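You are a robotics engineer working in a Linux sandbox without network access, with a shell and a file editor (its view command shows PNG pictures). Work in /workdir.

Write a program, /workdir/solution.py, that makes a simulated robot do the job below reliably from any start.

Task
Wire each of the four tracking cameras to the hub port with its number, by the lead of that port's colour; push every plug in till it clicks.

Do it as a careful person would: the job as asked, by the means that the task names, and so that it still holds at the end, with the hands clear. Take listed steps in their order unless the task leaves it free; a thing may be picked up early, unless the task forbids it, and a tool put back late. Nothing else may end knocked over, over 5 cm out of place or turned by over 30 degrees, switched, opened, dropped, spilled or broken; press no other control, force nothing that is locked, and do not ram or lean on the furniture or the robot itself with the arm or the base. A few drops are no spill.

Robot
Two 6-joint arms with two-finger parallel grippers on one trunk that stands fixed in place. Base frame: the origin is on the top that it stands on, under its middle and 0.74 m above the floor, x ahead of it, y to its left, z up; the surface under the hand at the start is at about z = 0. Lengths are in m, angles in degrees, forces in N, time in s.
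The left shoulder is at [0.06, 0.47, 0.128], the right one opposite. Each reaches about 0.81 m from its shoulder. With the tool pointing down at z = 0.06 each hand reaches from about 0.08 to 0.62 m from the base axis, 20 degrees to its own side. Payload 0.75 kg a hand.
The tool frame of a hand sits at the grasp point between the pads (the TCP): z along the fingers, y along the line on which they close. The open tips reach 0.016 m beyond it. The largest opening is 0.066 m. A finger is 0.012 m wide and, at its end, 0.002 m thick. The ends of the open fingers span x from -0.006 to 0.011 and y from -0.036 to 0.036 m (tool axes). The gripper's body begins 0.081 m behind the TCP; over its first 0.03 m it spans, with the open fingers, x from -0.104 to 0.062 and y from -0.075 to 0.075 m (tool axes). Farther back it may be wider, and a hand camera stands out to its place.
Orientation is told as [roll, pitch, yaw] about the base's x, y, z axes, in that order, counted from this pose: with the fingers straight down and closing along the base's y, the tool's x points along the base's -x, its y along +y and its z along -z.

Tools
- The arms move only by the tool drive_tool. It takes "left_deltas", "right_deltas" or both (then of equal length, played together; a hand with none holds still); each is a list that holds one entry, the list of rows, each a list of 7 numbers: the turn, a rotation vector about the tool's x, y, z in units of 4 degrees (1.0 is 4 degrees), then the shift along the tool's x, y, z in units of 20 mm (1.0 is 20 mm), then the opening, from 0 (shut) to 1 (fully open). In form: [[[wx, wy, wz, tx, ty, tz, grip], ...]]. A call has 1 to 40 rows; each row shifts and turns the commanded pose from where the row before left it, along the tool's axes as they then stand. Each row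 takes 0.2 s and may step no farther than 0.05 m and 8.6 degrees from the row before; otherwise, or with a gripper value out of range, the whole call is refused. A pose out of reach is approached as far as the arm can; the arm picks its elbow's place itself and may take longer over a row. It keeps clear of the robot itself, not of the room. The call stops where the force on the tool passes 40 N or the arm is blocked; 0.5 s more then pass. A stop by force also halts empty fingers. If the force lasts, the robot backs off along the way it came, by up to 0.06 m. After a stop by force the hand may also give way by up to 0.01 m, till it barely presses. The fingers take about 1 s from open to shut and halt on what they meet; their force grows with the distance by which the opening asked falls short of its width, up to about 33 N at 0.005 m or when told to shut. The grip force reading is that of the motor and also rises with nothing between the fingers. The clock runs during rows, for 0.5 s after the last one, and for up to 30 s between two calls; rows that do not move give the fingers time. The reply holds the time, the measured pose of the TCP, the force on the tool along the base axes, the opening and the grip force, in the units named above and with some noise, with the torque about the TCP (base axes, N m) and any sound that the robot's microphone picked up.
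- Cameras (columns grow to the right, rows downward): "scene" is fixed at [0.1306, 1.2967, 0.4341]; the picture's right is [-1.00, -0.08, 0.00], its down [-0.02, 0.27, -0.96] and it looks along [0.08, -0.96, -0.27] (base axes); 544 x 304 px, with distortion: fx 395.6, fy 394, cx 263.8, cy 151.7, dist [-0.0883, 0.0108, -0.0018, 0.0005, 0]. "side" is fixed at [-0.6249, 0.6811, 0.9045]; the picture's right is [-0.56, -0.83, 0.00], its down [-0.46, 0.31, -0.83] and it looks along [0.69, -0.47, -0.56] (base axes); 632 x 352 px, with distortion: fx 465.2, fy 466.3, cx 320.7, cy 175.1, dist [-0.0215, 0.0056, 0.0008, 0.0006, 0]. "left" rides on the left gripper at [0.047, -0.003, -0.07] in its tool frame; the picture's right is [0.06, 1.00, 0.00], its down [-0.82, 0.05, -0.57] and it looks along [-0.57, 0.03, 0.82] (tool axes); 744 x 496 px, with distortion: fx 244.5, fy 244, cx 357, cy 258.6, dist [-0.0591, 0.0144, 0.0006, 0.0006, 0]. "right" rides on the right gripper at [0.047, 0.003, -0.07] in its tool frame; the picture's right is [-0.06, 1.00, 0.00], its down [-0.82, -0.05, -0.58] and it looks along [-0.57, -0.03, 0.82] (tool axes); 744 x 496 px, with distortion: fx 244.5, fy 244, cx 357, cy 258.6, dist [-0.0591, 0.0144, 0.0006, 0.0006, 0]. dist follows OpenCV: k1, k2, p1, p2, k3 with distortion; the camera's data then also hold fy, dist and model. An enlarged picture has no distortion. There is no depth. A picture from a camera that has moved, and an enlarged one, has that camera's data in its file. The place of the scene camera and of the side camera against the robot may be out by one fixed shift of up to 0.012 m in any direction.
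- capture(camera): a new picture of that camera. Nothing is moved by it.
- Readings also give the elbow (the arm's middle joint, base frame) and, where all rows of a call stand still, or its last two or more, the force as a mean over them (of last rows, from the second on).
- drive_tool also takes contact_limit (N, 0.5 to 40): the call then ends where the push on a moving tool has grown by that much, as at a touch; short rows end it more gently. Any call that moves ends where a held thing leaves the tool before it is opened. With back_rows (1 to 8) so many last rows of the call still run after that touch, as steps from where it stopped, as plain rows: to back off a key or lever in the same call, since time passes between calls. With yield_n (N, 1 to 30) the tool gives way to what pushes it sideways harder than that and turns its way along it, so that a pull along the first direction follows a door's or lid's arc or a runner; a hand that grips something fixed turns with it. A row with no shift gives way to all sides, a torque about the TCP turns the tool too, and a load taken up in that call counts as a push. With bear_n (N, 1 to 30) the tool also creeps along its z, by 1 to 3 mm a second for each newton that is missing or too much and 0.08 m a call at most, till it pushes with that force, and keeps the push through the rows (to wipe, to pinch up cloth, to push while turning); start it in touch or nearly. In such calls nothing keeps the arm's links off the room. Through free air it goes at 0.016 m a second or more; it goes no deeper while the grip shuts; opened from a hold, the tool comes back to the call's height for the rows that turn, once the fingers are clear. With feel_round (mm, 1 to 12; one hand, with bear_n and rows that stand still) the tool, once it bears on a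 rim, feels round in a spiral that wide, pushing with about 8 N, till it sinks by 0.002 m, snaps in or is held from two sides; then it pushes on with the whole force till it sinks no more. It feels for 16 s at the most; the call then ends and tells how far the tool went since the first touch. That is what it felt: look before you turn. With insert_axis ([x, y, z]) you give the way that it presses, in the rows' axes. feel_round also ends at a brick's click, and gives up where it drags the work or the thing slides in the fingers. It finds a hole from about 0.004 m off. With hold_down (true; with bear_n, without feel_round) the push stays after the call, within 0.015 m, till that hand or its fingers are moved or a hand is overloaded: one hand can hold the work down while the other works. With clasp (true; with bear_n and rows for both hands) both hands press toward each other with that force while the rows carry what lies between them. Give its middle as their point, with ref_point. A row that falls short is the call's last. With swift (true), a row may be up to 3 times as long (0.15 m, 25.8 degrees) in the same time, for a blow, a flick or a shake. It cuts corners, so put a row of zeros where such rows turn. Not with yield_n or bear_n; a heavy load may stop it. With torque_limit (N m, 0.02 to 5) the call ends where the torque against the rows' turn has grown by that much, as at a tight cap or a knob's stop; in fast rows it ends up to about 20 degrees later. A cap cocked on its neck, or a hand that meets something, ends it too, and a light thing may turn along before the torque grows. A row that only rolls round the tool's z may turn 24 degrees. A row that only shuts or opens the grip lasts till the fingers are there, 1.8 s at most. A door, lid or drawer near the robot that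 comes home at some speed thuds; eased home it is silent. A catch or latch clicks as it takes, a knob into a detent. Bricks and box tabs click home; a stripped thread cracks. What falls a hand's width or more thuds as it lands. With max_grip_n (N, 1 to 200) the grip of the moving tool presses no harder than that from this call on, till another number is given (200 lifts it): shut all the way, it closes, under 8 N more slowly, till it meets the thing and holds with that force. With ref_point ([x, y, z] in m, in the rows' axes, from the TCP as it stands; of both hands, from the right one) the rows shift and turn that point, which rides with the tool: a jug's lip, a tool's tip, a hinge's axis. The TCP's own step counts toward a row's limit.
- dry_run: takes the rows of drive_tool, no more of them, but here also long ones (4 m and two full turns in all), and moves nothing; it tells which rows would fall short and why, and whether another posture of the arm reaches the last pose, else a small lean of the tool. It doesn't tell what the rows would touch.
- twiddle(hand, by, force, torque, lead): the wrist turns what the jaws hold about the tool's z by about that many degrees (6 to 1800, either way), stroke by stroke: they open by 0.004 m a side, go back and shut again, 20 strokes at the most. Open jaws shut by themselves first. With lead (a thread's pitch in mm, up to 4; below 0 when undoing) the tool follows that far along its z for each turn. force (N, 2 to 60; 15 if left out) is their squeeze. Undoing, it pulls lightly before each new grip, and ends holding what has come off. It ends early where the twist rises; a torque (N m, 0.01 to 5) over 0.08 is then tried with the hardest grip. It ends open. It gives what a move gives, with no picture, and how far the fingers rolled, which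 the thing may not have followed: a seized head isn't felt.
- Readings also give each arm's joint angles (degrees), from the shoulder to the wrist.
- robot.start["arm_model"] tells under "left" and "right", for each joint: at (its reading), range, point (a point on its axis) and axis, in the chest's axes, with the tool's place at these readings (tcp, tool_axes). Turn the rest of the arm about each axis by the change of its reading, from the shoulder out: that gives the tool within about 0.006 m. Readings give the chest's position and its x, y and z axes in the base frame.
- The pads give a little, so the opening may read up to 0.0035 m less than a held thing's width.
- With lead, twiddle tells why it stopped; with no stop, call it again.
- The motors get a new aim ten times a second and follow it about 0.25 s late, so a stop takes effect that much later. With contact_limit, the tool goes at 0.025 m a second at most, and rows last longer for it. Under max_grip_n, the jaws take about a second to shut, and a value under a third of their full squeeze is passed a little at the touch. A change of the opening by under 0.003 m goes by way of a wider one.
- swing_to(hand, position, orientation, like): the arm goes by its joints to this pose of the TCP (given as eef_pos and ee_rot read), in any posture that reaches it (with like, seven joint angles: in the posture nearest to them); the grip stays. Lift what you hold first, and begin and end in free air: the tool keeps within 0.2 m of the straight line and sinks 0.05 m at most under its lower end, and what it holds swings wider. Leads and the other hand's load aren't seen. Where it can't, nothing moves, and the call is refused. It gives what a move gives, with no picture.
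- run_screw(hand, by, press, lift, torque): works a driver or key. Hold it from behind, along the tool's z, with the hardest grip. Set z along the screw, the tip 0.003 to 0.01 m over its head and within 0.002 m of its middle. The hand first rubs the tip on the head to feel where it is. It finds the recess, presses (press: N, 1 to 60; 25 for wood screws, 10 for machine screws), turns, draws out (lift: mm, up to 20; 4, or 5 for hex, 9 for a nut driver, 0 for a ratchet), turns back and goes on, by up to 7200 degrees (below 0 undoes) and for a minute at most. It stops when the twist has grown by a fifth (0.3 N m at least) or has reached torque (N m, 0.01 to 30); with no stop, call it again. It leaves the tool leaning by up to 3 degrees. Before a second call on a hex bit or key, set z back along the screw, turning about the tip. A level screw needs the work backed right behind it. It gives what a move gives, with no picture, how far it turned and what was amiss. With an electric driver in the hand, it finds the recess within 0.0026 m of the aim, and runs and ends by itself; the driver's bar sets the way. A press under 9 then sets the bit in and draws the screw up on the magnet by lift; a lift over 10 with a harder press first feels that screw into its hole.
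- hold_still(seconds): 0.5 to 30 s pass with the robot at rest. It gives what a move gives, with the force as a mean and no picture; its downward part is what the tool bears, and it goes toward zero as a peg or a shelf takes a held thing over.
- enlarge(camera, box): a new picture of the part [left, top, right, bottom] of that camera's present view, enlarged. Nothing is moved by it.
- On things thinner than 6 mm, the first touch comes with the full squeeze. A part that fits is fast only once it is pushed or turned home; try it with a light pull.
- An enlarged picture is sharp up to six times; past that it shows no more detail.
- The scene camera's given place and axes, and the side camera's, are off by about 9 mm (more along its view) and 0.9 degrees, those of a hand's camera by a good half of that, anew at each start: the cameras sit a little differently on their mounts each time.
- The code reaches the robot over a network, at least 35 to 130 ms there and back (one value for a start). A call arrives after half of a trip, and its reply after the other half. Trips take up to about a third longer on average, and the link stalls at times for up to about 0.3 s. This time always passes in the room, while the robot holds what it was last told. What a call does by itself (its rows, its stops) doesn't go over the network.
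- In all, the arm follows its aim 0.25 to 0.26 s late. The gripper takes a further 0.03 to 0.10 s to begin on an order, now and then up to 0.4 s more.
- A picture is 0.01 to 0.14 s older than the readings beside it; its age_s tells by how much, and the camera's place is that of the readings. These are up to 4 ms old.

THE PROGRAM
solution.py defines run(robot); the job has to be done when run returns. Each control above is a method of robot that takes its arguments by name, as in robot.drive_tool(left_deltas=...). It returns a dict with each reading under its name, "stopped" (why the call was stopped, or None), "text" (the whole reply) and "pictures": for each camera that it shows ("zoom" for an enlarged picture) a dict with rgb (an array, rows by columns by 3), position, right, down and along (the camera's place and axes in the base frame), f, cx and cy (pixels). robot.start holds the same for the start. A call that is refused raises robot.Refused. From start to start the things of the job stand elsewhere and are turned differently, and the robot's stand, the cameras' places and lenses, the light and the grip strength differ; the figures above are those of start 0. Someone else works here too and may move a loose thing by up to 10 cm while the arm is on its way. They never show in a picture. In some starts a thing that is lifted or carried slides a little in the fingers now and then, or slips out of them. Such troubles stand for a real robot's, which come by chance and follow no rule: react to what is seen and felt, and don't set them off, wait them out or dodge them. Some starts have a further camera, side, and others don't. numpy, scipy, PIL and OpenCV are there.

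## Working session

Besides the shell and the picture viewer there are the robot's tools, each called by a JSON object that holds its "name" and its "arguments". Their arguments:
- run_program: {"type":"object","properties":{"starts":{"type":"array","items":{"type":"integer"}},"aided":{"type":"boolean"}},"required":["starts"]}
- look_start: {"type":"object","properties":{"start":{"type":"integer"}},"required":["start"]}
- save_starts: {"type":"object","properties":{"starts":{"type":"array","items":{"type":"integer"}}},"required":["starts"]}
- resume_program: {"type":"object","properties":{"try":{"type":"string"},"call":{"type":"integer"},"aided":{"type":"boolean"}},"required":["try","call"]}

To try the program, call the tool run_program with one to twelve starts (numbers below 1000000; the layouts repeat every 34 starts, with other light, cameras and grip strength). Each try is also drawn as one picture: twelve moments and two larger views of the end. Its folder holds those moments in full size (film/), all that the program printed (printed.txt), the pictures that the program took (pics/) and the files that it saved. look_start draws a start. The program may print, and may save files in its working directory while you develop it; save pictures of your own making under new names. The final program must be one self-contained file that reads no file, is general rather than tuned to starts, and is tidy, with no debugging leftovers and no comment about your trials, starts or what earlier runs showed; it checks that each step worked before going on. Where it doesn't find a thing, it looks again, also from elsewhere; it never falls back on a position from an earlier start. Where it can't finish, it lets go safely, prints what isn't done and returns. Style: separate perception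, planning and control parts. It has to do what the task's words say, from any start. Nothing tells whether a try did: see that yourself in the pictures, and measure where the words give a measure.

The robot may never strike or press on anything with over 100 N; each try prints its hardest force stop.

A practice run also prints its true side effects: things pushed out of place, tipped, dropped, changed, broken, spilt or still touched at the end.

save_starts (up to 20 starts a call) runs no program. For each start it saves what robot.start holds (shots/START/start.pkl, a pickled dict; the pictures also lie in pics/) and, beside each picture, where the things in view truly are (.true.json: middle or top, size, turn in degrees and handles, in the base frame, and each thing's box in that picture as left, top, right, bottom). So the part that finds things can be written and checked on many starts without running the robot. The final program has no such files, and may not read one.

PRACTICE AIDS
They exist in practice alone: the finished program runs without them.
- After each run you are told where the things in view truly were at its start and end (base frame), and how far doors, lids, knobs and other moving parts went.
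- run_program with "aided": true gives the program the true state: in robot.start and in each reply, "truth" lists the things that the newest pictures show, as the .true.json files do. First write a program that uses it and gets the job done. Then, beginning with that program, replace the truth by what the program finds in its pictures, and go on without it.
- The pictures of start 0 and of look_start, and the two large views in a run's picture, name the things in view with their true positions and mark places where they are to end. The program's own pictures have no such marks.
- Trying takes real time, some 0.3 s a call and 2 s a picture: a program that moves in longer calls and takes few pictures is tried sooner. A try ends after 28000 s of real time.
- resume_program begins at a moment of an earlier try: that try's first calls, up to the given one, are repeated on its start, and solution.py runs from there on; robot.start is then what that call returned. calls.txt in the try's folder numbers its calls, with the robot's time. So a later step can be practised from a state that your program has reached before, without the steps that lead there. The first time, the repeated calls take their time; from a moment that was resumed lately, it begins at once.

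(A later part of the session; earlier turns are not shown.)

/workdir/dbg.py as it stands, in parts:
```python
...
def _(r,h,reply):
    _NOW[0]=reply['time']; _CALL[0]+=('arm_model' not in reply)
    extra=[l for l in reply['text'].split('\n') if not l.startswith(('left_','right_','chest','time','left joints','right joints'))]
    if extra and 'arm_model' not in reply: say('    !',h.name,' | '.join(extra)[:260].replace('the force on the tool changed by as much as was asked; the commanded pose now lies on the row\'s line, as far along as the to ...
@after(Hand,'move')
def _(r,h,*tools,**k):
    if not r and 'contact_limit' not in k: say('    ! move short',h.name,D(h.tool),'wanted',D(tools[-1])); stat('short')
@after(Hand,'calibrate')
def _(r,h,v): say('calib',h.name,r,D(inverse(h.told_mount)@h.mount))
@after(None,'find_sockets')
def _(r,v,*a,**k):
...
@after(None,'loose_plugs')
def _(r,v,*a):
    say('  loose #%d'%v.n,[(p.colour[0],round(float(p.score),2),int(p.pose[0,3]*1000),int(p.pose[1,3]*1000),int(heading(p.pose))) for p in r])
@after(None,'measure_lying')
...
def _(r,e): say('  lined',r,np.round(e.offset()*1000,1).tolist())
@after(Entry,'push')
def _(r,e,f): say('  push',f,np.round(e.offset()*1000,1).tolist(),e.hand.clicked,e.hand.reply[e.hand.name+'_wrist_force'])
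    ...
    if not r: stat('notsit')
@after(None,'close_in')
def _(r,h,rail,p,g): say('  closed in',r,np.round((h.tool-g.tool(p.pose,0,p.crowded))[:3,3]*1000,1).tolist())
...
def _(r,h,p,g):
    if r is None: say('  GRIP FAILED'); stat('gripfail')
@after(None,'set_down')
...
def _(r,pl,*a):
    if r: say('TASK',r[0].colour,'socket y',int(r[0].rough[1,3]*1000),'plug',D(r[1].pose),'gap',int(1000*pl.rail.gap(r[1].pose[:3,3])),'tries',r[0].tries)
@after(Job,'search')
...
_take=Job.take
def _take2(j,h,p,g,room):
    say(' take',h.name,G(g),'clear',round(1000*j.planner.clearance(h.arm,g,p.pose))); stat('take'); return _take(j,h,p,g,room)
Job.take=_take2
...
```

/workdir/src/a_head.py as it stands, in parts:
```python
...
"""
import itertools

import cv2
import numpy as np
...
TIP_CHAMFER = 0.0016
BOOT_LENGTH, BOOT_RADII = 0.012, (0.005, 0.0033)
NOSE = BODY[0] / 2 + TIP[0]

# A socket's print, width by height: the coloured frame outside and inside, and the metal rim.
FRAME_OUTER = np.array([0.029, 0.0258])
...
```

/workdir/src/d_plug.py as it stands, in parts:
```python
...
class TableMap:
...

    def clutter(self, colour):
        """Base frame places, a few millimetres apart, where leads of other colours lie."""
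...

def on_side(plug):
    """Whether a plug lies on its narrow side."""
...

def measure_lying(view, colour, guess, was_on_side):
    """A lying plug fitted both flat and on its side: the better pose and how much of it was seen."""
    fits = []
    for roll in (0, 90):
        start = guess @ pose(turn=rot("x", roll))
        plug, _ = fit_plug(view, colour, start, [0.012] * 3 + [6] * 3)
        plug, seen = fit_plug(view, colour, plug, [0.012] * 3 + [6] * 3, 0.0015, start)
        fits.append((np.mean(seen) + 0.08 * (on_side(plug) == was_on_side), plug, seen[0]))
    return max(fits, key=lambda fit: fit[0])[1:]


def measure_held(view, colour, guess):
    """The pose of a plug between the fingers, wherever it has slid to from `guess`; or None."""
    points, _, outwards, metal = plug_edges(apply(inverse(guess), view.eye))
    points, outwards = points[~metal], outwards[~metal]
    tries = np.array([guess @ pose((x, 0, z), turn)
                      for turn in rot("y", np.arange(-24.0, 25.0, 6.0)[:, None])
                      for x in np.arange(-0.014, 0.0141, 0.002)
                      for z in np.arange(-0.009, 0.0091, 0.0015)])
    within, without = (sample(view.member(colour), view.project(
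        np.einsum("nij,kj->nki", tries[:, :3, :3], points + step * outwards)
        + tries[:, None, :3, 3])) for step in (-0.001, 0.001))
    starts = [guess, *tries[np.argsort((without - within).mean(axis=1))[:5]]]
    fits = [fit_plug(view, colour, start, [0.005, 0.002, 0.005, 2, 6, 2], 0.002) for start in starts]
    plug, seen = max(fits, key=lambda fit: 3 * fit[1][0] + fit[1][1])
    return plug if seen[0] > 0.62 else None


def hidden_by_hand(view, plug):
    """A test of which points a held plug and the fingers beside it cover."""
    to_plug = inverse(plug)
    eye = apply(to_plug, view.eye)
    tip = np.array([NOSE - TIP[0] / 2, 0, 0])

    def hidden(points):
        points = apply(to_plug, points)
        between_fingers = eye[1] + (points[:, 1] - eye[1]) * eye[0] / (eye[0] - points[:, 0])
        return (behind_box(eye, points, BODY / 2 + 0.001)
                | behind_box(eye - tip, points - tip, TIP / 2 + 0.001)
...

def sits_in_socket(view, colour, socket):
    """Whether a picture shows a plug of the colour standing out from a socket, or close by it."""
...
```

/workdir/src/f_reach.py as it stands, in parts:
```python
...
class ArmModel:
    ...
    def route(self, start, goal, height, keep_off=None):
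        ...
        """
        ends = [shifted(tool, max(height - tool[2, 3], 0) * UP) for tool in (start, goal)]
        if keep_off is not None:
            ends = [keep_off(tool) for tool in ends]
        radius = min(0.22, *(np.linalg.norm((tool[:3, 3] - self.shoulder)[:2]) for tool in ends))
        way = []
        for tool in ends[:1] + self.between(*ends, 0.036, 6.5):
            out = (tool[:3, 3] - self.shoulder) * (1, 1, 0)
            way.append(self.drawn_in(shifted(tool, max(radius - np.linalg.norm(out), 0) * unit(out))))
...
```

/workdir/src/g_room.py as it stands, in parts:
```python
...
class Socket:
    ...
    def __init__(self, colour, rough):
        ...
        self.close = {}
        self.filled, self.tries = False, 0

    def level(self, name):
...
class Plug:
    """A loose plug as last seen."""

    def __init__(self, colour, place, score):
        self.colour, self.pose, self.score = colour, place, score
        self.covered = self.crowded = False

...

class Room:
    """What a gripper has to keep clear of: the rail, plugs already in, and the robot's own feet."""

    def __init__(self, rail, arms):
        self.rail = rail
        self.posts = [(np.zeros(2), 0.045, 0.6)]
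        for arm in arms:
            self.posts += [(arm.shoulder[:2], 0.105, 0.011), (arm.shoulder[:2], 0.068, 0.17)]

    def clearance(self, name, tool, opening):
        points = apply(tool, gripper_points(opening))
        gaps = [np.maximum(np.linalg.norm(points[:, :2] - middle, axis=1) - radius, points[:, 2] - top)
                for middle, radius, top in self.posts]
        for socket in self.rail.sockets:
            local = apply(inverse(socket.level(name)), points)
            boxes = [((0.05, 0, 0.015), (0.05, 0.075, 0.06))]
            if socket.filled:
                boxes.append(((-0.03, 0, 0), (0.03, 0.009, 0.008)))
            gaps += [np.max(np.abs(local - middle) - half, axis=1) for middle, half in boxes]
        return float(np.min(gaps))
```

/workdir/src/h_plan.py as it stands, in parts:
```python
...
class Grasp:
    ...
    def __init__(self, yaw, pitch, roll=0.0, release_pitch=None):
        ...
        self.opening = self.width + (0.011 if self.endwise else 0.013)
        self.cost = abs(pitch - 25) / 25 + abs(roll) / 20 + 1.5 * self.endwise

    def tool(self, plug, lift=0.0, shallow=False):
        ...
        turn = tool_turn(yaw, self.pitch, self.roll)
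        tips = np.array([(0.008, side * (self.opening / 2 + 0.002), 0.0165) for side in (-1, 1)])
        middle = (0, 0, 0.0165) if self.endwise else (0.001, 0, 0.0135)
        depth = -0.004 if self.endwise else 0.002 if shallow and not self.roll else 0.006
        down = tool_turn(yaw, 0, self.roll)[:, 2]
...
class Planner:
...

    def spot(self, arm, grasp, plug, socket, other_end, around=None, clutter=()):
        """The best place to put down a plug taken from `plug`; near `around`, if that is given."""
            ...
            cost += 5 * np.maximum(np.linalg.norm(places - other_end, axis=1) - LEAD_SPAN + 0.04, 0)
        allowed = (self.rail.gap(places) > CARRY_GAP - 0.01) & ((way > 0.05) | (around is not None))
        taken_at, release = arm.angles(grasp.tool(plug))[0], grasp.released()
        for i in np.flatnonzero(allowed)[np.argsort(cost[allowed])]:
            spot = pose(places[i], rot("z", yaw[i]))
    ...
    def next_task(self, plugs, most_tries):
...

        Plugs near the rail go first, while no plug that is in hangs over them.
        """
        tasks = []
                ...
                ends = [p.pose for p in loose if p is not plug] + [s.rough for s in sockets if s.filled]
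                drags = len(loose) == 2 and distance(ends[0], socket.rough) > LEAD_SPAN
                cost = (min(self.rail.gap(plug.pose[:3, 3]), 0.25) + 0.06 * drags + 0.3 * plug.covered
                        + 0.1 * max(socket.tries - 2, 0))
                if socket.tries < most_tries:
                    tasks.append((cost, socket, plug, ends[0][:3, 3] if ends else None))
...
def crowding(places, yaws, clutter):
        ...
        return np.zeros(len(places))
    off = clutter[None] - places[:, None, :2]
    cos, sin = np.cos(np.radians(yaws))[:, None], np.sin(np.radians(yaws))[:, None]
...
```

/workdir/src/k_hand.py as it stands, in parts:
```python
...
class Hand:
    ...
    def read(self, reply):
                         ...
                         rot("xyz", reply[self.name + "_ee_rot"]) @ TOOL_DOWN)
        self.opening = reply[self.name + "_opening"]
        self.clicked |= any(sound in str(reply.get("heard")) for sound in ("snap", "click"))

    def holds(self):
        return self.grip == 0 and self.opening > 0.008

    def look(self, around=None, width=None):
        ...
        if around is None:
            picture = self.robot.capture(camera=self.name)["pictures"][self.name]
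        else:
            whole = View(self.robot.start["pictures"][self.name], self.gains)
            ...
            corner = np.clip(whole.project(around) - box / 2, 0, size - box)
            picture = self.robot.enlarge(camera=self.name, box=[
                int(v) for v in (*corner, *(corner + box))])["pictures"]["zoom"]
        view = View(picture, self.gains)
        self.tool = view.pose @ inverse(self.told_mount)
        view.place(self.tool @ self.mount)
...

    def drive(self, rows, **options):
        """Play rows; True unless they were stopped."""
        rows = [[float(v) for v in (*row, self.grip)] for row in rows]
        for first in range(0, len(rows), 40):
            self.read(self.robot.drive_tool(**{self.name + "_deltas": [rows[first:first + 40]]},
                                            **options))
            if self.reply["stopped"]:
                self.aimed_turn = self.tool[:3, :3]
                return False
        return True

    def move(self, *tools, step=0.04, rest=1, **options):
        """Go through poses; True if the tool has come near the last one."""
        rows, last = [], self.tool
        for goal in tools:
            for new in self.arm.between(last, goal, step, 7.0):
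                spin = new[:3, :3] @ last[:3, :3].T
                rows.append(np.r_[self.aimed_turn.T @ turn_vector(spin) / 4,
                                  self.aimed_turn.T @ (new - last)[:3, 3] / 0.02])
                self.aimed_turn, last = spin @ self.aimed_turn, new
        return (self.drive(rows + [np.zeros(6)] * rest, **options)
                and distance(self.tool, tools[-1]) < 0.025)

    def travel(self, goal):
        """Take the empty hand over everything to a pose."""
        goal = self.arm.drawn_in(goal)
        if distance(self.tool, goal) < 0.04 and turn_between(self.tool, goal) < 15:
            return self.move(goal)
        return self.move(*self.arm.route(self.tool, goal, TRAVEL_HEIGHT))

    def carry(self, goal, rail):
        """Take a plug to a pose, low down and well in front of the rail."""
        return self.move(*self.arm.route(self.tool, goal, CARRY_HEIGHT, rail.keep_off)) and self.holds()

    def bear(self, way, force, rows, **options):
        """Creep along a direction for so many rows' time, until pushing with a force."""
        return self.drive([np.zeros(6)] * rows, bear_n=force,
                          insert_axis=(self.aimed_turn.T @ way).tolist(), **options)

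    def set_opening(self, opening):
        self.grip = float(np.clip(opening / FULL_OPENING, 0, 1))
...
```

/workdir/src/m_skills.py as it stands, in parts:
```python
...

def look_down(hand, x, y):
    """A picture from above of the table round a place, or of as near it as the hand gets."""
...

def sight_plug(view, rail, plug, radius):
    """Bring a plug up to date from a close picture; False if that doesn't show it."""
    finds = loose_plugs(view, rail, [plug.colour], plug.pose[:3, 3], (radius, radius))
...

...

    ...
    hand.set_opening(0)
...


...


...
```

View /workdir/v/a.png

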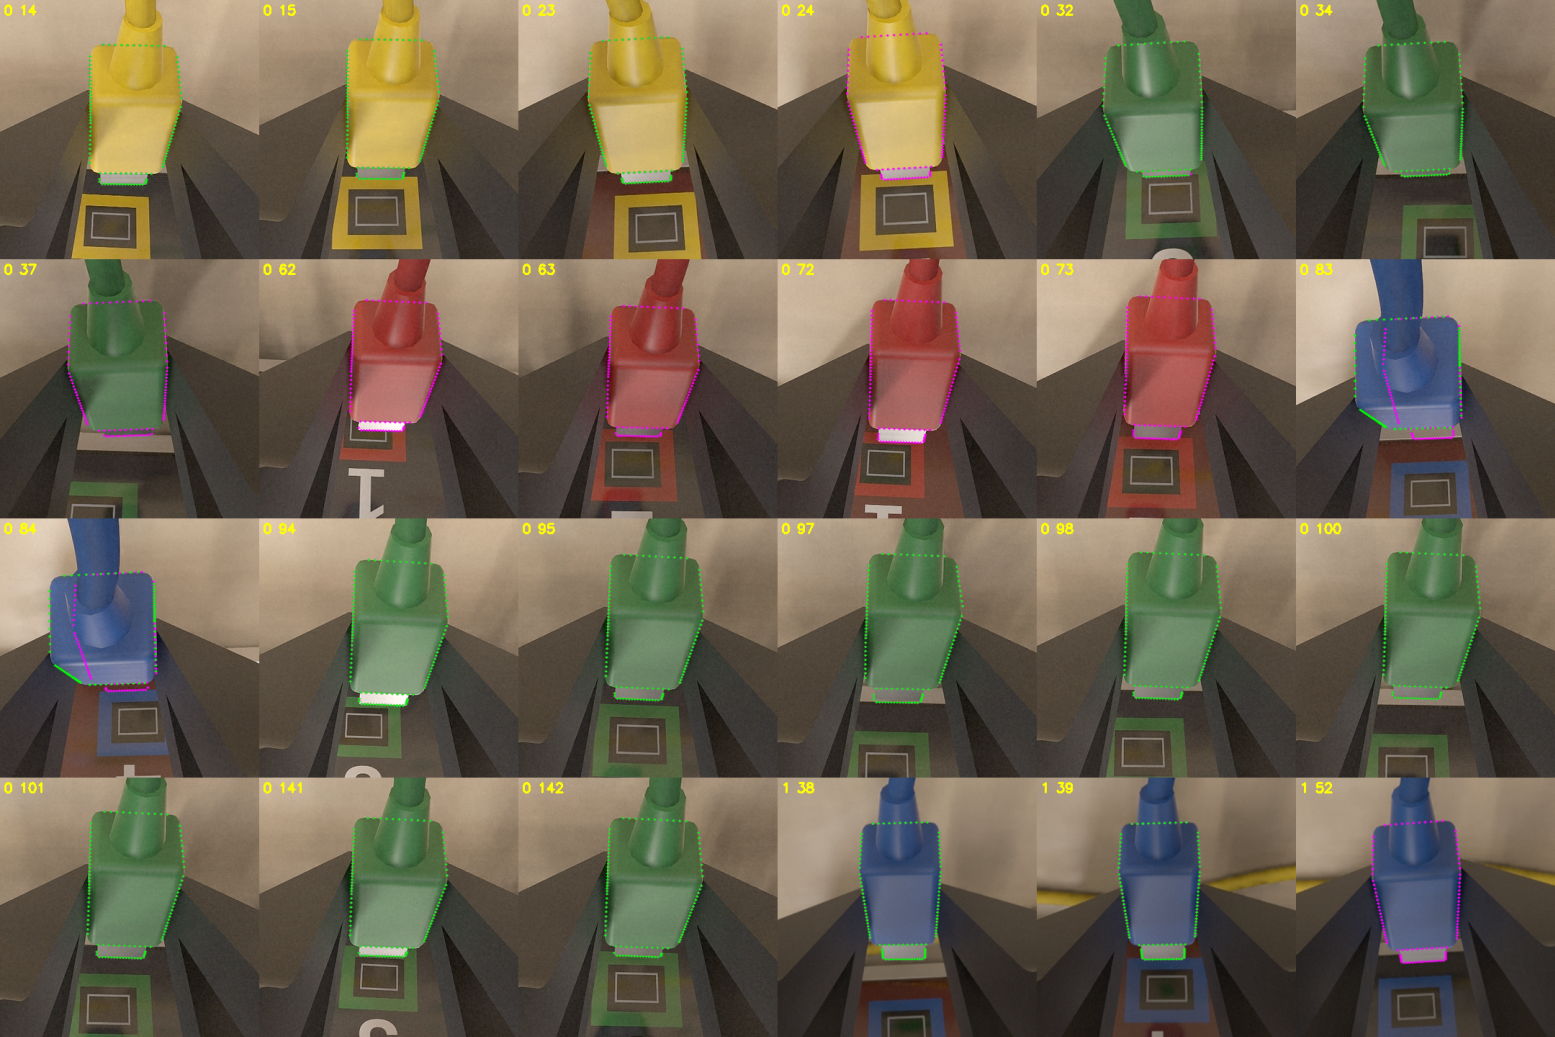

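```bash
cd /workdir && python3 - <<'E'
def sub(f,a,b,new):
    s=open(f).read(); i=s.index(a); j=s.index(b,i) if b else len(s)
    open(f,'w').write(s[:i]+new+s[j:])
def rep(f,a,b):
    s=open(f).read(); assert s.count(a)==1,(f,a,s.count(a)); open(f,'w').write(s.replace(a,b))

# ---------------- perception
f='src/d_plug.py'
sub(f,'    def clutter(self','def on_side','''    def lead(self, *colours):
        """Base frame places, two millimetres apart, where leads of these colours lie."""
        mask = np.max([self.layers[colour][0] for colour in colours], axis=0) > 0.5
        places = np.argwhere(mask[::2, ::2])[:, ::-1] * 2 * self.STEP - self.half
        return apply(self.table, np.c_[places, np.full(len(places), CABLE / 2)])

    def clutter(self, colour):
        return self.lead(*(c for c in COLOURS if c != colour))

    def pieces(self, colour):
        """Poses of straight bits of a lead's cable with no other lead close by."""
        own, others = self.lead(colour), self.clutter(colour)
        pieces = []
        for place in own[np.unique(np.round(own[:, :2] / 0.008), axis=0, return_index=True)[1]]:
            near = own[np.linalg.norm(own - place, axis=1) < 0.013]
            if len(near) > 12 and not np.any(np.linalg.norm(others - place, axis=1) < 0.012):
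                spread, axes = np.linalg.eigh(np.cov(near[:, :2].T))
                if spread[0] < 0.003 ** 2 and spread[1] > 0.0055 ** 2:
                    yaw = np.degrees(np.arctan2(axes[1, 1], axes[0, 1]))
                    pieces.append(pose(near.mean(axis=0), rot("z", yaw)))
        return pieces


''')
sub(f,'def measure_lying','def hidden_by_hand','''def measure_lying(view, colour, guess, was_on_side):
    """The pose of a lying plug, flat or on its side, and the share of its outline that was seen."""
    def fit(roll, slide):
        start = guess @ pose((slide, 0, 0), rot("x", roll))
        plug, _ = fit_plug(view, colour, start, [0.012] * 3 + [6] * 3)
        plug, seen = fit_plug(view, colour, plug, [0.012] * 3 + [6] * 3, 0.0015, start)
        return np.mean(seen) + 0.08 * (on_side(plug) == was_on_side), plug, seen[0]

    fits = [fit(roll, 0) for roll in (0, 90)]
    if max(seen for _, _, seen in fits) < 0.75:
        fits += [fit(roll, slide) for roll in (0, 90) for slide in (-0.005, 0.005)]
    clear = [(merit, plug, seen) for merit, plug, seen in fits
             if seen > 0.65 or on_side(plug) == was_on_side]
    return max(clear or fits, key=lambda fit: fit[0])[1:]


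def measure_held(view, colour, guess):
    """The pose of a plug between the fingers, wherever it has slid to from `guess`; or None."""
    points, _, outwards, metal = plug_edges(apply(inverse(guess), view.eye))

    def contrast(poses):
        within, without = (sample(view.member(colour), view.project(
            np.einsum("nij,kj->nki", poses[:, :3, :3], (points + step * outwards)[~metal])
            + poses[:, None, :3, 3])) for step in (-0.001, 0.001))
        return (within - without).mean(axis=1)

    tries = np.array([guess @ pose((x, 0, z), turn)
                      for turn in rot("y", np.arange(-24.0, 25.0, 6.0)[:, None])
                      for x in np.arange(-0.014, 0.0141, 0.002)
                      for z in np.arange(-0.009, 0.0091, 0.0015)])
    plugs, seen = zip(*(fit_plug(view, colour, start, [0.005, 0.002, 0.005, 2, 6, 2], 0.002)
                        for start in (guess, *tries[np.argsort(-contrast(tries))[:5]])))
    seen = np.array(seen) @ (1, 0.3)
    best = np.argmax(seen + contrast(np.array(plugs)))
    return plugs[best] if seen[best] > 0.66 else None


''')
sub(f,'def sits_in_socket',None,'')
s=open(f).read().rstrip('\n')+'\n\n\n'; open(f,'w').write(s)
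rep('src/a_head.py','''BOOT_LENGTH, BOOT_RADII = 0.012, (0.005, 0.0033)
NOSE = BODY[0] / 2 + TIP[0]
''','''NOSE = BODY[0] / 2 + TIP[0]
CABLE = 0.006
''')

# ---------------- planning
rep('src/f_reach.py','''        ends = [shifted(tool, max(height - tool[2, 3], 0) * UP) for tool in (start, goal)]
        if keep_off is not None:
            ends = [keep_off(tool) for tool in ends]
        radius = min(0.22, *(np.linalg.norm((tool[:3, 3] - self.shoulder)[:2]) for tool in ends))
''','''        ends = [shifted(tool, max(height - tool[2, 3], 0) * UP) for tool in (start, goal)]
        radii = [min(0.23, np.linalg.norm((tool[:3, 3] - self.shoulder)[:2])) for tool in ends]
        if keep_off is not None:
            ends = [keep_off(tool) for tool in ends]
        crossing = ends[:1] + self.between(*ends, 0.036, 6.5)
''')
rep('src/f_reach.py','''        for tool in ends[:1] + self.between(*ends, 0.036, 6.5):
''','''        for i, tool in enumerate(crossing):
            radius = min(0.23, radii[0] + 0.025 * i, radii[1] + 0.025 * (len(crossing) - 1 - i))
''')
f='src/g_room.py'
rep(f,'''        self.filled, self.tries = False, 0
''','''        self.filled = False
        self.tries = self.fumbles = 0
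''')
rep(f,'''    """A loose plug as last seen."""

    def __init__(self, colour, place, score):
        self.colour, self.pose, self.score = colour, place, score
''','''    """A loose plug as last seen; a hidden one is known only by its lead running out of sight."""

    def __init__(self, colour, place, score, hidden=False):
        self.colour, self.pose, self.score, self.hidden = colour, place, score, hidden
''')
sub(f,'class Room',"        for socket in self.rail.sockets",'''class Room:
    """What a gripper has to keep clear of: the rail, plugs already in, and the robot's own body."""

    ELBOW_ROOM = 0.235      # from a foot's axis; farther out the body is in no grasp's way

    def __init__(self, rail, arms):
        self.rail = rail
        self.feet = np.array([arm.shoulder[:2] for arm in arms])
        self.posts = [(np.zeros(2), 0.04, 0.6)]
        for foot in self.feet:
            self.posts += [(foot, 0.105, 0.011), (foot, 0.085, 0.15)]

    def foot_distance(self, places):
        return np.linalg.norm(np.asarray(places)[..., None, :2] - self.feet, axis=-1).min(axis=-1)

    def body_distance(self, places):
        """How far places are from the axis of a foot, or from the slimmer trunk between them."""
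        trunk = np.linalg.norm(np.asarray(places)[..., :2], axis=-1) + 0.045
        return np.minimum(self.foot_distance(places), trunk)

    def openness(self, places):
        """How far places lie within the part of the table where plugs are easy to take."""
        return np.minimum(self.body_distance(places) - self.ELBOW_ROOM,
                          self.rail.gap(places) - CARRY_GAP + 0.01)

    def toward_body(self, place):
        axes = np.vstack([self.feet, (0, 0)]) - place[:2]
        return unit([*axes[np.argmin(np.linalg.norm(axes, axis=1))], 0])

    def clearance(self, name, tool, opening):
        points = apply(tool, gripper_points(opening))
        gaps = [np.maximum(np.linalg.norm(points[:, :2] - middle, axis=1) - radius, points[:, 2] - top)
                for middle, radius, top in self.posts]
''')
f='src/h_plan.py'
rep(f,'''        self.cost = abs(pitch - 25) / 25 + abs(roll) / 20 + 1.5 * self.endwise
''','''        self.cost = abs(pitch - 25) / 25 + abs(roll) / 20 + 1.5 * self.endwise
''')
rep(f,'''        middle = (0, 0, 0.0165) if self.endwise else (0.001, 0, 0.0135)
''','''        middle = (0.003, 0, 0.0165) if self.endwise else (-0.0005, 0, 0.0135)
''')
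rep(f,'''        tips = np.array([(0.008, side * (self.opening / 2 + 0.002), 0.0165) for side in (-1, 1)])
''','''        tips = np.array([(x, side * (self.opening / 2 + 0.002), 0.0165)
                         for x in (-0.003, 0.008) for side in (-1, 1)])
''')
sub(f,'    def __init__(self, rail, arms):','    def spot(','''    def __init__(self, rail, arms, clear_of_body):
        """`clear_of_body(arm, tools)` asks the robot whether it can go through these poses."""
        self.rail, self.arms, self.room = rail, arms, Room(rail, arms)
        self.clear_of_body = clear_of_body
        self.entries = {}

    def entry_options(self, socket):
        """The arms and pitches that push a plug into a socket without stretching needlessly."""
        if socket not in self.entries:
            options = []
            for arm, pitch in itertools.product(self.arms, ENTRY_PITCHES):
                tools = [Grasp(0, pitch).tool(seated(socket.rough, gap))
                         for gap in (-0.02, STAND_OFF + 0.02)]
                if arm.reaches(*tools):
                    options.append((arm.spare_reach(tools[0]), arm, pitch))
            enough = min(0.035, max((spare for spare, _, _ in options), default=0) - 0.008)
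            self.entries[socket] = [(arm, pitch) for spare, arm, pitch in options if spare >= enough]
        return self.entries[socket]

    def clearance(self, arm, grasp, plug):
        return min(self.room.clearance(arm.name, grasp.tool(plug, lift), grasp.opening)
                   for lift in (0, 0.03))

    def feasible(self, arm, grasp, plug, spare=0.0, room=0.014):
        """Whether an arm can make a grasp, with so much reach and room to spare."""
        tool = grasp.tool(plug)
        return (arm.spare_reach(tool) >= spare and self.clearance(arm, grasp, plug) >= room
                and arm.reaches(tool, arm.drawn_in(grasp.tool(plug, HOVER))))

    def allowed(self, arm, grasp, plug, margin=0.008):
        """Whether the robot, which keeps clear of its own body, lets an arm make a grasp."""
        if self.room.body_distance(plug[:3, 3]) > Room.ELBOW_ROOM:
            return True
        nearer = shifted(plug, margin * self.room.toward_body(plug[:3, 3]))
        return self.clear_of_body(arm, [grasp.tool(nearer, lift) for lift in (HOVER, 0.03, -0.005)])

    def direct(self, plug, socket, spare=0.0):
        """The arm and grasp that take a plug straight to its socket, or None."""
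        if on_side(plug):
            return None
        options = [(arm, Grasp(0, pitch, roll)) for arm, pitch in self.entry_options(socket)
                   for roll in ((0,) if spare else (0, 9, -9, 17, -17))]
        for arm, grasp in sorted(options, key=lambda option: option[1].cost):
            tool = grasp.tool(plug)
            if (arm.spare_reach(tool) >= spare and abs(arm.angles(tool)[0]) < 150
                    and self.feasible(arm, grasp, plug, spare, 0.014 + spare / 2)
                    and self.allowed(arm, grasp, plug)):
                return arm, grasp
        return None

    def shift(self, plug, socket, other_end):
        """The arm, grasp and place that bring a plug to where it can be taken directly, or None."""
        if on_side(plug):
            grasps = [Grasp(yaw, pitch, release_pitch=release) for yaw in (90, -90)
                      for pitch, release in ((-15, 42), (40, -17))]
        else:
            grasps = [Grasp(yaw, pitch, roll) for yaw in (0, 180) for pitch in (25, 10, 38, -10)
                      for roll in (0, 15, -15)]
            grasps += [Grasp(yaw, pitch) for yaw in (90, -90) for pitch in (28, 36, 15)]

        def cost(option):
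            short = (0.004 if option[1].endwise else 0.016) - self.clearance(*option, plug)
            return option[1].cost + (4 + 300 * short if short > 0 else 0)

        options = [(arm, grasp) for arm in self.arms for grasp in grasps
                   if self.feasible(arm, grasp, plug, room=-0.015 if grasp.endwise else 0.004)]
        options = (option for option in sorted(options, key=cost) if self.allowed(*option, plug))
        for arm, grasp in itertools.islice(options, 6):
            spot = self.spot(arm, grasp, plug, socket, other_end)
            if spot is not None:
                return arm, grasp, spot
        return None

    def pull(self, plug, pieces):
        """The arm, grasp, piece of cable and step that draw a plug into the open, or None."""
        steps = np.array([length * rot("z", yaw)[:, 0] for yaw in range(0, 360, 15)
                          for length in np.arange(0.07, 0.2, 0.02)])
        grasps = [Grasp(yaw, pitch, roll) for roll in (0, 15, -15) for pitch in (10, -10, 25)
                  for yaw in (0, 180)]
        for piece in sorted(pieces, key=lambda piece: distance(piece, plug)):
            if not 0.04 < distance(piece, plug) < 0.25:
                continue
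            merit = (np.minimum(self.room.openness(plug[:3, 3] + steps), 0.01)
                     + np.minimum(self.room.openness(piece[:3, 3] + steps), 0)
                     - 0.1 * np.linalg.norm(steps, axis=1))
            drawing = unit(steps) @ unit((piece - plug)[:3, 3]) > 0.4
            for grasp, arm in itertools.product(grasps, self.arms):
                if self.feasible(arm, grasp, piece, room=0.025) and self.allowed(arm, grasp, piece, 0.015):
                    for step in steps[drawing][np.argsort(-merit[drawing])]:
                        if self.feasible(arm, grasp, shifted(piece, step)):
                            return arm, grasp, piece, step
        return None

''')
rep(f,'''        allowed = (self.rail.gap(places) > CARRY_GAP - 0.01) & ((way > 0.05) | (around is not None))
''','''        free = (self.room.openness(places) > 0) & ((way > 0.05) | (around is not None))
''')
rep(f,'np.flatnonzero(allowed)[np.argsort(cost[allowed])]','np.flatnonzero(free)[np.argsort(cost[free])]')
rep(f,'''        Plugs near the rail go first, while no plug that is in hangs over them.
''','''        Plugs near the rail go first, while no plug that is in hangs over them. A lead is stiff, so
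        of its two ends the one goes first whose move shoves the other one less.
''')
rep(f,'''                drags = len(loose) == 2 and distance(ends[0], socket.rough) > LEAD_SPAN
                cost = (min(self.rail.gap(plug.pose[:3, 3]), 0.25) + 0.06 * drags + 0.3 * plug.covered
                        + 0.1 * max(socket.tries - 2, 0))
''','''                shove = (distance(ends[0], plug.pose) - distance(ends[0], socket.rough)
                         if len(loose) == 2 else 0)
                place = plug.pose[:3, 3]
                cost = (min(self.rail.gap(place), self.room.body_distance(place) - 0.06, 0.15)
                        + 0.25 * max(shove, 0) + 0.3 * (plug.covered or plug.hidden)
                        + 0.05 * max(socket.tries - 3, 0))
''')
rep(f,'off = clutter[None] - places[:, None, :2]','off = (clutter[None, ::2] - places[:, None])[..., :2]')

# ---------------- control
f='src/k_hand.py'
rep(f,'''        self.opening = reply[self.name + "_opening"]
        self.clicked |=''','''        self.opening = reply[self.name + "_opening"]
        self.listen(reply)

    def listen(self, reply):
        self.clicked |=''')
sub(f,'    def drive(self','    def travel(','''    def drive(self, rows, **options):
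        """Play rows; True unless they were stopped."""
        rows = [[float(v) for v in (*row, self.grip)] for row in rows]
        for first in range(0, len(rows), 40):
            self.read(self.robot.drive_tool(**{self.name + "_deltas": [rows[first:first + 40]]},
                                            **options))
            if self.reply["stopped"]:
                self.aimed_turn = self.tool[:3, :3]
                return False
        return True

    def rows(self, tools):
        """The rows that lead from pose to pose, and the commanded turn after them."""
        rows, last, turn = [], self.tool, self.aimed_turn
        for new in tools:
            spin = new[:3, :3] @ last[:3, :3].T
            rows.append(np.r_[turn.T @ turn_vector(spin) / 4, turn.T @ (new - last)[:3, 3] / 0.02])
            turn, last = spin @ turn, new
        return rows, turn

    def move(self, *tools, step=0.04, rest=1, **options):
        """Go through poses; True if the tool has come near the last one."""
        way = [new for last, goal in zip((self.tool, *tools), tools)
               for new in self.arm.between(last, goal, step, 7.0)]
        rows, self.aimed_turn = self.rows(way)
        done = self.drive(rows + [np.zeros(6)] * rest, **options)
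        if turn_between(self.tool, pose(turn=self.aimed_turn)) > 10:
            self.aimed_turn = self.tool[:3, :3]
        return done and distance(self.tool, tools[-1]) < 0.025

    def could_go(self, tools):
        """Whether the robot would let the hand travel to the first pose and on through the rest."""
        way = self.arm.route(self.tool, tools[0], TRAVEL_HEIGHT)
        way = way[:-2:3] + way[-2:] + tools[1:]
        rows = [[float(v) for v in (*row, self.grip)] for row in self.rows(way)[0]]
        reply = self.robot.dry_run(**{self.name + "_deltas": [rows]})
        short = re.search(r"fall short: rows? ([0-9, ]+)", reply["text"])
        return not short or max(map(int, re.findall(r"[0-9]+", short[1]))) <= len(way) - len(tools)

''')
rep(f,'''            picture = self.robot.capture(camera=self.name)["pictures"][self.name]
''','''            reply = self.robot.capture(camera=self.name)
''')
rep(f,'''            picture = self.robot.enlarge(camera=self.name, box=[
                int(v) for v in (*corner, *(corner + box))])["pictures"]["zoom"]
        view = View(picture, self.gains)
''','''            reply = self.robot.enlarge(camera=self.name,
                                       box=[int(v) for v in (*corner, *(corner + box))])
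        self.listen(reply)
        view = View(reply["pictures"][self.name if around is None else "zoom"], self.gains)
''')
rep(f,'''    def set_opening(''','''    def lower(self, tool):
        """Go slowly down to a pose, or until the hand touches something."""
        self.move(tool, step=0.004, rest=0, contact_limit=12)

    def set_opening(''')
rep('src/a_head.py','import itertools\n','import itertools\nimport re\n')

f='src/m_skills.py'
sub(f,'def look_down','def sight_plug','''def look_down(hand, room, x, y):
    """A picture from above of the table round a place, or of as near it as the hand gets."""
    place = np.array([x, y, 0.22])
    out = (place - hand.arm.shoulder)[:2]
    if np.linalg.norm(out) < 0.2:
        yaw = np.degrees(np.arctan2(out[1], out[0]))
    else:
        yaw = 0.5 * np.degrees(np.arctan2(out[1], x + 0.2))
    ahead, past = rot("z", yaw)[:, 0], -0.04
    while room.body_distance(place + past * ahead) < 0.2:
        past += 0.01
    pitch = max(np.degrees(np.arctan2(0.05 - past, 0.29)) - 5, -22)
    hand.travel(pose(place + past * ahead, tool_turn(yaw, pitch)))
    return hand.look()


def map_round(view, place, half_size):
    """The table round a lying plug's place."""
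    return TableMap(view, pose(place - BODY[2] / 2 * UP), (half_size, half_size))


def loose_plugs(table, rail, colours):
    """The plugs that lie on a map, without those that are plugged in."""
    plugs, eye = [], table.view.eye
    for colour in colours:
        taken = [seated(s.rough)[:3, 3] - eye for s in rail.of(colour) if s.filled]
        for score, place in table.plugs(colour):
            sight = unit(place[:3, 3] - eye)
            gap = rail.gap(place[:3, 3])
            if (gap > (-0.025 if score > 0.82 else 0.02)
                    and all(np.linalg.norm(np.cross(sight, way)) > 0.035 for way in taken)):
                plugs.append(Plug(colour, place, score))
    return plugs


def hidden_plugs(table, room, colours):
    """Where leads on a map run up to an arm's foot, which may hide their plugs."""
    plugs = []
    for colour in colours:
        places = table.lead(colour)
        places = places[room.foot_distance(places) < 0.135]
        if len(places) > 20:
            nearest = places[np.argmin(room.foot_distance(places))]
            plugs.append(Plug(colour, pose((*nearest[:2], BODY[2] / 2)), 0.3, hidden=True))
    return plugs


''')
rep(f,'loose_plugs(view, rail, [plug.colour], plug.pose[:3, 3], (radius, radius))','loose_plugs(map_round(view, plug.pose[:3, 3], radius), rail, [plug.colour])')
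sub(f,'def sight_socket','def grip_plug','''def sight_piece(view, colour, piece):
    """The piece of cable that a close picture shows nearest to where one was seen, or None."""
    table = TableMap(view, shifted(piece, -CABLE / 2 * UP), (0.045, 0.045))
    found = min(table.pieces(colour), key=lambda other: distance(other, piece), default=None)
    if found is not None and found[:3, 0] @ piece[:3, 0] < 0:
        found = found @ pose(turn=rot("z", 180))
    return found


def seen_empty(view, colour, place, slack):
    """The pose of an empty socket that a picture shows within `slack` of a pose, or None."""
    faces = [place @ pose((x, 0, 0)) for x in np.arange(-slack, slack + 0.001, 0.01)]
    finds = find_sockets(view, faces, slack + 0.03, slack + 0.02, [colour])
    return finds[0][1] if finds else None


def sight_socket(hand, socket, pitch):
    """Measure a socket from where the hand will line a plug up with it; False if it isn't seen."""
    hand.grip = 1.0
    for gap, lift in ((0.04, 0.025), (0.08, 0.045)):
        hand.travel(shifted(Grasp(0, pitch).tool(seated(socket.rough, gap)), lift * UP))
        found = seen_empty(hand.look(), socket.colour, socket.rough, 0.03)
        if found is not None:
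            fitted, seen = fit_socket(hand.look(found[:3, 3], 250), socket.colour, found,
                                      [0.01] * 3 + [5] * 3)
            socket.close[hand.name] = fitted if seen.mean() > 0.6 else found
            return True
    return False


# ------------------------------------------------------------------------ taking and putting down

def descend(hand, grasp, place, shallow=False):
    """Bring the open fingers down round a plug or a cable; False if they don't get there."""
    for lift in (0.018, 0.009):
        goal = grasp.tool(place, lift, shallow)
        hand.move(goal, step=0.01, rest=0)
        if np.linalg.norm((hand.tool - goal)[:2, 3]) > 0.003:
            hand.move(grasp.tool(place, lift - 0.002, shallow), rest=0)
    if distance(hand.tool, goal) > 0.009:
        return False
    hand.lower(grasp.tool(place, -0.005 if grasp.endwise else -0.002, shallow))
    return True


def close_in(hand, rail, plug, grasp):
    """Bring the open fingers round a plug from the hover; False if that fails."""
    hand.move(grasp.tool(plug.pose, 0.028))
    before = plug.pose
    return (sight_plug(hand.look(plug.pose[:3, 3], 420), rail, plug, 0.045)
            and distance(before, plug.pose) < 0.015 and on_side(before) == on_side(plug.pose)
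            and descend(hand, grasp, plug.pose, plug.crowded))


''')
sub(f,'def grip_plug','# ------------------------------------------------------------------------ plugging in','''def grip_plug(hand, plug, grasp):
    """Shut the fingers and lift; False if they don't hold the plug."""
    hand.set_opening(0)
    narrow = not grasp.endwise and hand.opening < grasp.width - 0.0022
    if narrow and hand.opening > BODY[2] - 0.003:
        plug.pose = pose(plug.pose[:3, 3], rot("z", heading(plug.pose)) @ rot("x", 90))
    if narrow or not -0.005 < hand.opening - grasp.width < 0.0015:
        hand.set_opening(grasp.opening)
    hand.back_away(0.04)
    return hand.holds()


def set_down(hand, tool):
    """Lower what the hand holds from above a pose until it rests, and let go."""
    for lift in (0.02, 0.012):
        hand.move(shifted(tool, lift * UP), step=0.02, rest=0)
    hand.lower(shifted(tool, -0.002 * UP))
    hand.set_opening(hand.opening + 0.013)
    hand.back_away()


def pull_lead(hand, colour, piece, grasp, step):
    """Take a lead by a piece of its cable and draw it along by a step; False if that fails."""
    hand.grip = grasp.opening / FULL_OPENING
    for lift in (HOVER, 0.028):
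        hand.travel(grasp.tool(piece, lift))
        piece = sight_piece(hand.look(), colour, piece)
        if piece is None:
            return False
    if not descend(hand, grasp, piece):
        return False
    hand.set_opening(0)
    start, held = hand.tool, 0.001 < hand.opening < CABLE + 0.002
    if held and hand.move(shifted(start, 0.02 * UP), shifted(start, step + 0.02 * UP), step=0.015):
        set_down(hand, shifted(start, step + 0.004 * UP))
        return True
    hand.set_opening(grasp.opening)
    hand.back_away()
    return False


''')
sub(f,'        for gap in (0.011, 0.008',None,'''        for gap in (0.011, 0.008, 0.006, 0.0045, 0.0035, 0.003, 0.0025):
            self.hand.move(self.tool(gap), step=0.01, rest=0)
            if gap < 0.005 and np.linalg.norm(self.offset()[1:]) < 0.0009:
                break
        return self.hand.holds()

    def push_home(self):
        """Push the plug in, feeling for the opening, until it clicks; False if it doesn't."""
        self.hand.clicked = False
        for force in (16, 22):
            self.hand.bear(self.way, force, 2, feel_round=3)
            if self.hand.clicked or self.offset()[0] < TIP[0] / 3:
                break
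        return self.hand.clicked and self.offset()[0] > TIP[0] / 2


def plug_in(hand, rail, socket, grasp):
    """Carry a held plug to its socket and push it home; if that fails, it stays in the hand."""
    entry = Entry(hand, socket, inverse(Grasp(0, grasp.pitch).tool(np.eye(4))))
    if not hand.carry(entry.tool(STAND_OFF), rail):
        return False
    for _ in range(3):
        if not entry.line_up():
            return False
        if entry.push_home():
            hand.set_opening(hand.opening + 0.014)
            hand.back_away()
            return seen_empty(hand.look(), socket.colour, entry.seen, 0.01) is None
        hand.move(shifted(hand.tool, -(STAND_OFF + entry.offset()[0]) * entry.way), step=0.006)
        if not hand.holds():
            break
    return False


''')

# ---------------- job
f='src/p_job.py'
sub(f,'    def find_rail','    def missing','''    def scan_rail(self, hand, x, y):
        """The camera's place and the empty sockets that it sees, looking ahead from a place."""
        least = 0.17 if abs(y) < 0.3 else 0.26
        hand.travel(pose((max(x, least), y, 0.17), tool_turn(0, 36)))
        view = hand.look()
        faces = [pose((face, view.eye[1], 0.036), rot("z", yaw)) for yaw in (-7, 7)
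                 for face in view.eye[0] + np.arange(0.1, 0.42, 0.02)]
        return view.eye, find_sockets(view, faces, 0.42, 0.05)

    def find_rail(self):
        """Look along the rail until both sockets of every colour are known."""
        pictures, blind = [], itertools.cycle((0.19, 0.32, 0.26, 0.38))
        for y in (0.22, 0.36, 0.08, 0.46, 0.28, 0.14, 0.0):
            for name, hand in self.hands.items():
                x = self.rail.face_x(y * hand.side) - 0.14 if self.rail else next(blind)
                eye, finds = self.scan_rail(hand if y == 0.22 else self.use(name), x, y * hand.side)
                if finds:
                    pictures.append((eye, finds))
                    self.rail = Rail(pictures)
            if self.rail and len(self.rail.sockets) == 2 * len(COLOURS):
                break
        if self.rail:
            self.planner = Planner(self.rail, [hand.arm for hand in self.hands.values()],
                                   lambda arm, tools: self.use(arm.name).could_go(tools))

''')
sub(f,'    def look_for_plugs',None,'''    def look_for_plugs(self, hand, x, y):
        room, missing = self.planner.room, self.missing()
        table = map_round(look_down(hand, room, x, y), np.array([x, y, BODY[2] / 2]), 0.28)
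        self.note(loose_plugs(table, self.rail, missing) + hidden_plugs(table, room, missing))

    def search(self, offset):
        """Look over the table strip by strip until no plug is missing."""
        for y, first in ((0.3, 0.1), (0.08, 0.1), (0.5, 0.18)):
            for name, hand in self.hands.items():
                last = self.rail.face_x(y * hand.side) - 0.07
                for x in np.linspace(last, first, int(np.ceil(abs(last - first) / 0.14)) + 1):
                    if self.missing():
                        self.look_for_plugs(self.use(name), x + offset, (y - offset) * hand.side)

    def take(self, hand, socket, plug, grasp, room):
        """Take a plug as planned; False if it has to be planned anew."""
        planned_for, was_covered = plug.pose, plug.covered
        hand.grip = grasp.opening / FULL_OPENING
        hand.travel(grasp.tool(plug.pose, HOVER))
        socket.fumbles += 1
        if not sight_plug(hand.look(), self.rail, plug, 0.13):
            self.plugs.remove(plug)
            self.look_for_plugs(hand, *planned_for[:2, 3])
            return False
        if (distance(planned_for, plug.pose) > 0.045 or on_side(plug.pose) != on_side(planned_for)
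                or abs(wrap(heading(plug.pose) - heading(planned_for))) > 25
                or (plug.covered and not was_covered)
                or not self.planner.feasible(hand.arm, grasp, plug.pose, room=room)
                or not self.planner.allowed(hand.arm, grasp, plug.pose, 0.003)):
            return False
        if not (close_in(hand, self.rail, plug, grasp) and grip_plug(hand, plug, grasp)):
            return False
        socket.fumbles = 0
        return True

    def put_down(self, hand, plug, grasp, spot, socket, other_end):
        """Carry a plug to a place and set it down where no other lead lies."""
        release = grasp.released()
        if hand.carry(release.tool(spot, 0.055), self.rail):
            clutter = map_round(hand.look(), spot[:3, 3], 0.1).clutter(plug.colour)
            free = self.planner.spot(hand.arm, grasp, plug.pose, socket, other_end, spot, clutter)
            spot = spot if free is None else free
            hand.move(release.tool(spot, 0.04), rest=0)
            plug.pose, plug.covered = spot, False
        else:
            plug.pose = pose((*hand.tool[:2, 3], spot[2, 3]), spot[:3, :3])
        if hand.holds():
            set_down(hand, release.tool(plug.pose))

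    def pull_out(self, plug):
        """Draw a plug that can't be taken where it lies into the open by its lead."""
        place = plug.pose[:3, 3]
        hand = self.use("left" if place[1] > 0 else "right")
        view = look_down(hand, self.planner.room, *place[:2])
        plan = self.planner.pull(plug.pose, map_round(view, place, 0.25).pieces(plug.colour))
        self.plugs.remove(plug)
        if plan is not None:
            arm, grasp, piece, step = plan
            hand = self.use(arm.name)
            pulled = pull_lead(hand, plug.colour, piece, grasp, step)
            self.look_for_plugs(hand, *(place + pulled * step)[:2])

    def move_plug(self, socket, plug, other_end):
        """Bring a plug to where it can be taken straight to its socket."""
        plan = self.planner.shift(plug.pose, socket, other_end)
        if plan is None:
            self.pull_out(plug)
            return
        arm, grasp, spot = plan
        hand = self.use(arm.name)
        room = min(self.planner.clearance(arm, grasp, plug.pose) - 0.012, 0.006)
        if self.take(hand, socket, plug, grasp, room):
            self.put_down(hand, plug, grasp, spot, socket, other_end)

    def work_on(self, socket, plug, other_end):
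        """One step toward filling a socket: measure it, move its plug within reach, or plug in."""
        socket.tries += 1
        if plug.hidden or socket.fumbles >= MOST_FUMBLES:
            socket.fumbles = 0
            self.pull_out(plug)
            return
        direct = self.planner.direct(plug.pose, socket)
        if direct is None:
            self.move_plug(socket, plug, other_end)
            return
        arm, grasp = direct
        hand = self.use(arm.name)
        if arm.name not in socket.close:
            socket.tries -= sight_socket(hand, socket, grasp.pitch)
        elif self.take(hand, socket, plug, grasp, 0.008):
            socket.filled = plug_in(hand, self.rail, socket, grasp)
            if hand.holds():
                spot = seated(socket.level(hand.name), CARRY_GAP)
                spot[2, 3] = plug.pose[2, 3]
                self.put_down(hand, plug, grasp, spot, socket, other_end)
            else:
                self.plugs.remove(plug)

    def wire(self):
        """Work until every socket is filled or has had its tries."""
        searches = 0
        while any(not s.filled and s.tries < MOST_TRIES for s in self.rail.sockets):
            task = self.planner.next_task(self.plugs, MOST_TRIES)
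            if task is not None:
                self.work_on(*task)
            elif searches < MOST_SEARCHES:
                self.search((0, 0.04, -0.03)[searches % 3])
                searches += 1
            else:
                return

    def inspect(self):
        """Look along the rail once more; False if a plug has come out again."""
        filled = [socket for socket in self.rail.sockets if socket.filled]
        across = [socket.rough[1, 3] for socket in self.rail.sockets]
        for y in np.linspace(max(across) - 0.06, min(across) + 0.06, 3):
            hand = self.use("left" if y > 0 else "right")
            _, finds = self.scan_rail(hand, self.rail.face_x(y) - 0.13, y)
            for socket, (colour, found) in itertools.product(filled, finds):
                if socket.filled and socket.colour == colour and distance(socket.rough, found) < 0.06:
                    arm, pitch = self.planner.entry_options(socket)[0]
                    socket.filled = not sight_socket(self.use(arm.name), socket, pitch)
        return all(socket.filled for socket in filled)

    def do(self):
        self.get_ready()
        self.find_rail()
        if self.rail is not None:
            for _ in range(3):
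                self.wire()
                if self.inspect():
                    break

    def finish(self):
        """Let go safely, take the hands clear and tell what is not done."""
        for hand in self.hands.values():
            if hand.holds():
                set_down(hand, shifted(hand.tool, (0.012 - hand.tool[2, 3]) * UP))
            hand.grip = 1.0
            hand.park()
        for colour in COLOURS:
            filled = sum(s.filled for s in self.rail.of(colour)) if self.rail else 0
            if filled < 2:
                print(f"Not done: the {colour} lead has {filled} of its 2 plugs in.")


def run(robot):
    job = Job(robot)
    try:
        job.do()
    except robot.Refused as refusal:
        print("Stopped, as the robot refused a call:", refusal)
    job.finish()
''')
rep(f,'''MOST_TRIES = 12         # of taking or moving a plug, for each socket
MOST_SEARCHES = 10
''','''MOST_TRIES = 20         # of taking or moving a plug, for each socket
MOST_FUMBLES = 4        # vain tries in a row at taking a plug, before it is moved by its lead
MOST_SEARCHES = 10
''')

# ---------------- debug hooks
f='dbg.py'
sub(f,"    extra=[l for","@after(Hand,'move')","""    extra=[l for l in reply['text'].split('\\n') if not l.startswith(('left_','right_','chest','time','left joints','right joints','stops so far'))]
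    t=' | '.join(extra)
    t=re.sub(r'the force on the tool changed by as much.*','LIMIT',t); t=re.sub(r'\\(the readings are from.*','',t); t=t.replace('hand out of reach, approached as far as the arm can','OUT')
    if extra and 'arm_model' not in reply: say('    !',h.name,t[:200])
    if 'OUT' in t: stat('out')
    if 'passed its limit' in t or 'blocked' in t: stat('forcestop')
""")
sub(f,"@after(Entry,'push')","@after(None,'close_in')","""@after(Hand,'bear')
def _(r,h,way,f,*a,**k): say('  bear',f,h.clicked,h.reply[h.name+'_wrist_force'],'spare',int(1000*h.arm.spare_reach(h.tool)))
@after(Entry,'push_home')
def _(r,e):
    say('  home',r,np.round(e.offset()*1000,1).tolist())
    stat('in' if r else 'miss')
@after(None,'seen_empty')
def _(r,v,c,s,slack):
    if slack<0.02 and r is not None: say('  STILL EMPTY'); stat('notsit')
@after(Hand,'could_go')
def _(r,h,tools): _CALL[0]+=1; stat('dry'); r or stat('dryno')
@after(Planner,'pull')
def _(r,pl,plug,pieces): say(' pull',len(pieces),None if r is None else (r[0].name,G(r[1]),D(r[2]),np.round(r[3],2).tolist())); stat('pull')
@after(None,'pull_lead')
def _(r,*a):
    say('  pulled',r)
    if not r: stat('pullfail')
@after(None,'sight_piece')
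def _(r,v,c,p): say('  piece #%d'%v.n,None if r is None else D(r))
@after(Job,'inspect')
def _(r,j): say('INSPECTED',r); r or stat('cameout')
""")
rep(f,"    if r is None: say('  GRIP FAILED')","    if not r: say('  GRIP FAILED')")
rep(f,"def _(r,v,*a):\n    say('  loose #%d'%v.n","def _(r,t,*a):\n    say('  loose #%d'%t.view.n")
rep(f,"def _take2(j,h,p,g,room):","def _take2(j,h,s,p,g,room):")
rep(f,"_take(j,h,p,g,room)","_take(j,h,s,p,g,room)")
rep(f,"'tries',r[0].tries)","'tries',r[0].tries,'hidden'*r[1].hidden)")
E
python3 mk.py dbg.py && python3 -m pyflakes solution.py 2>/dev/null | grep -v "redefinition" | head
```

```text
(no output)
```

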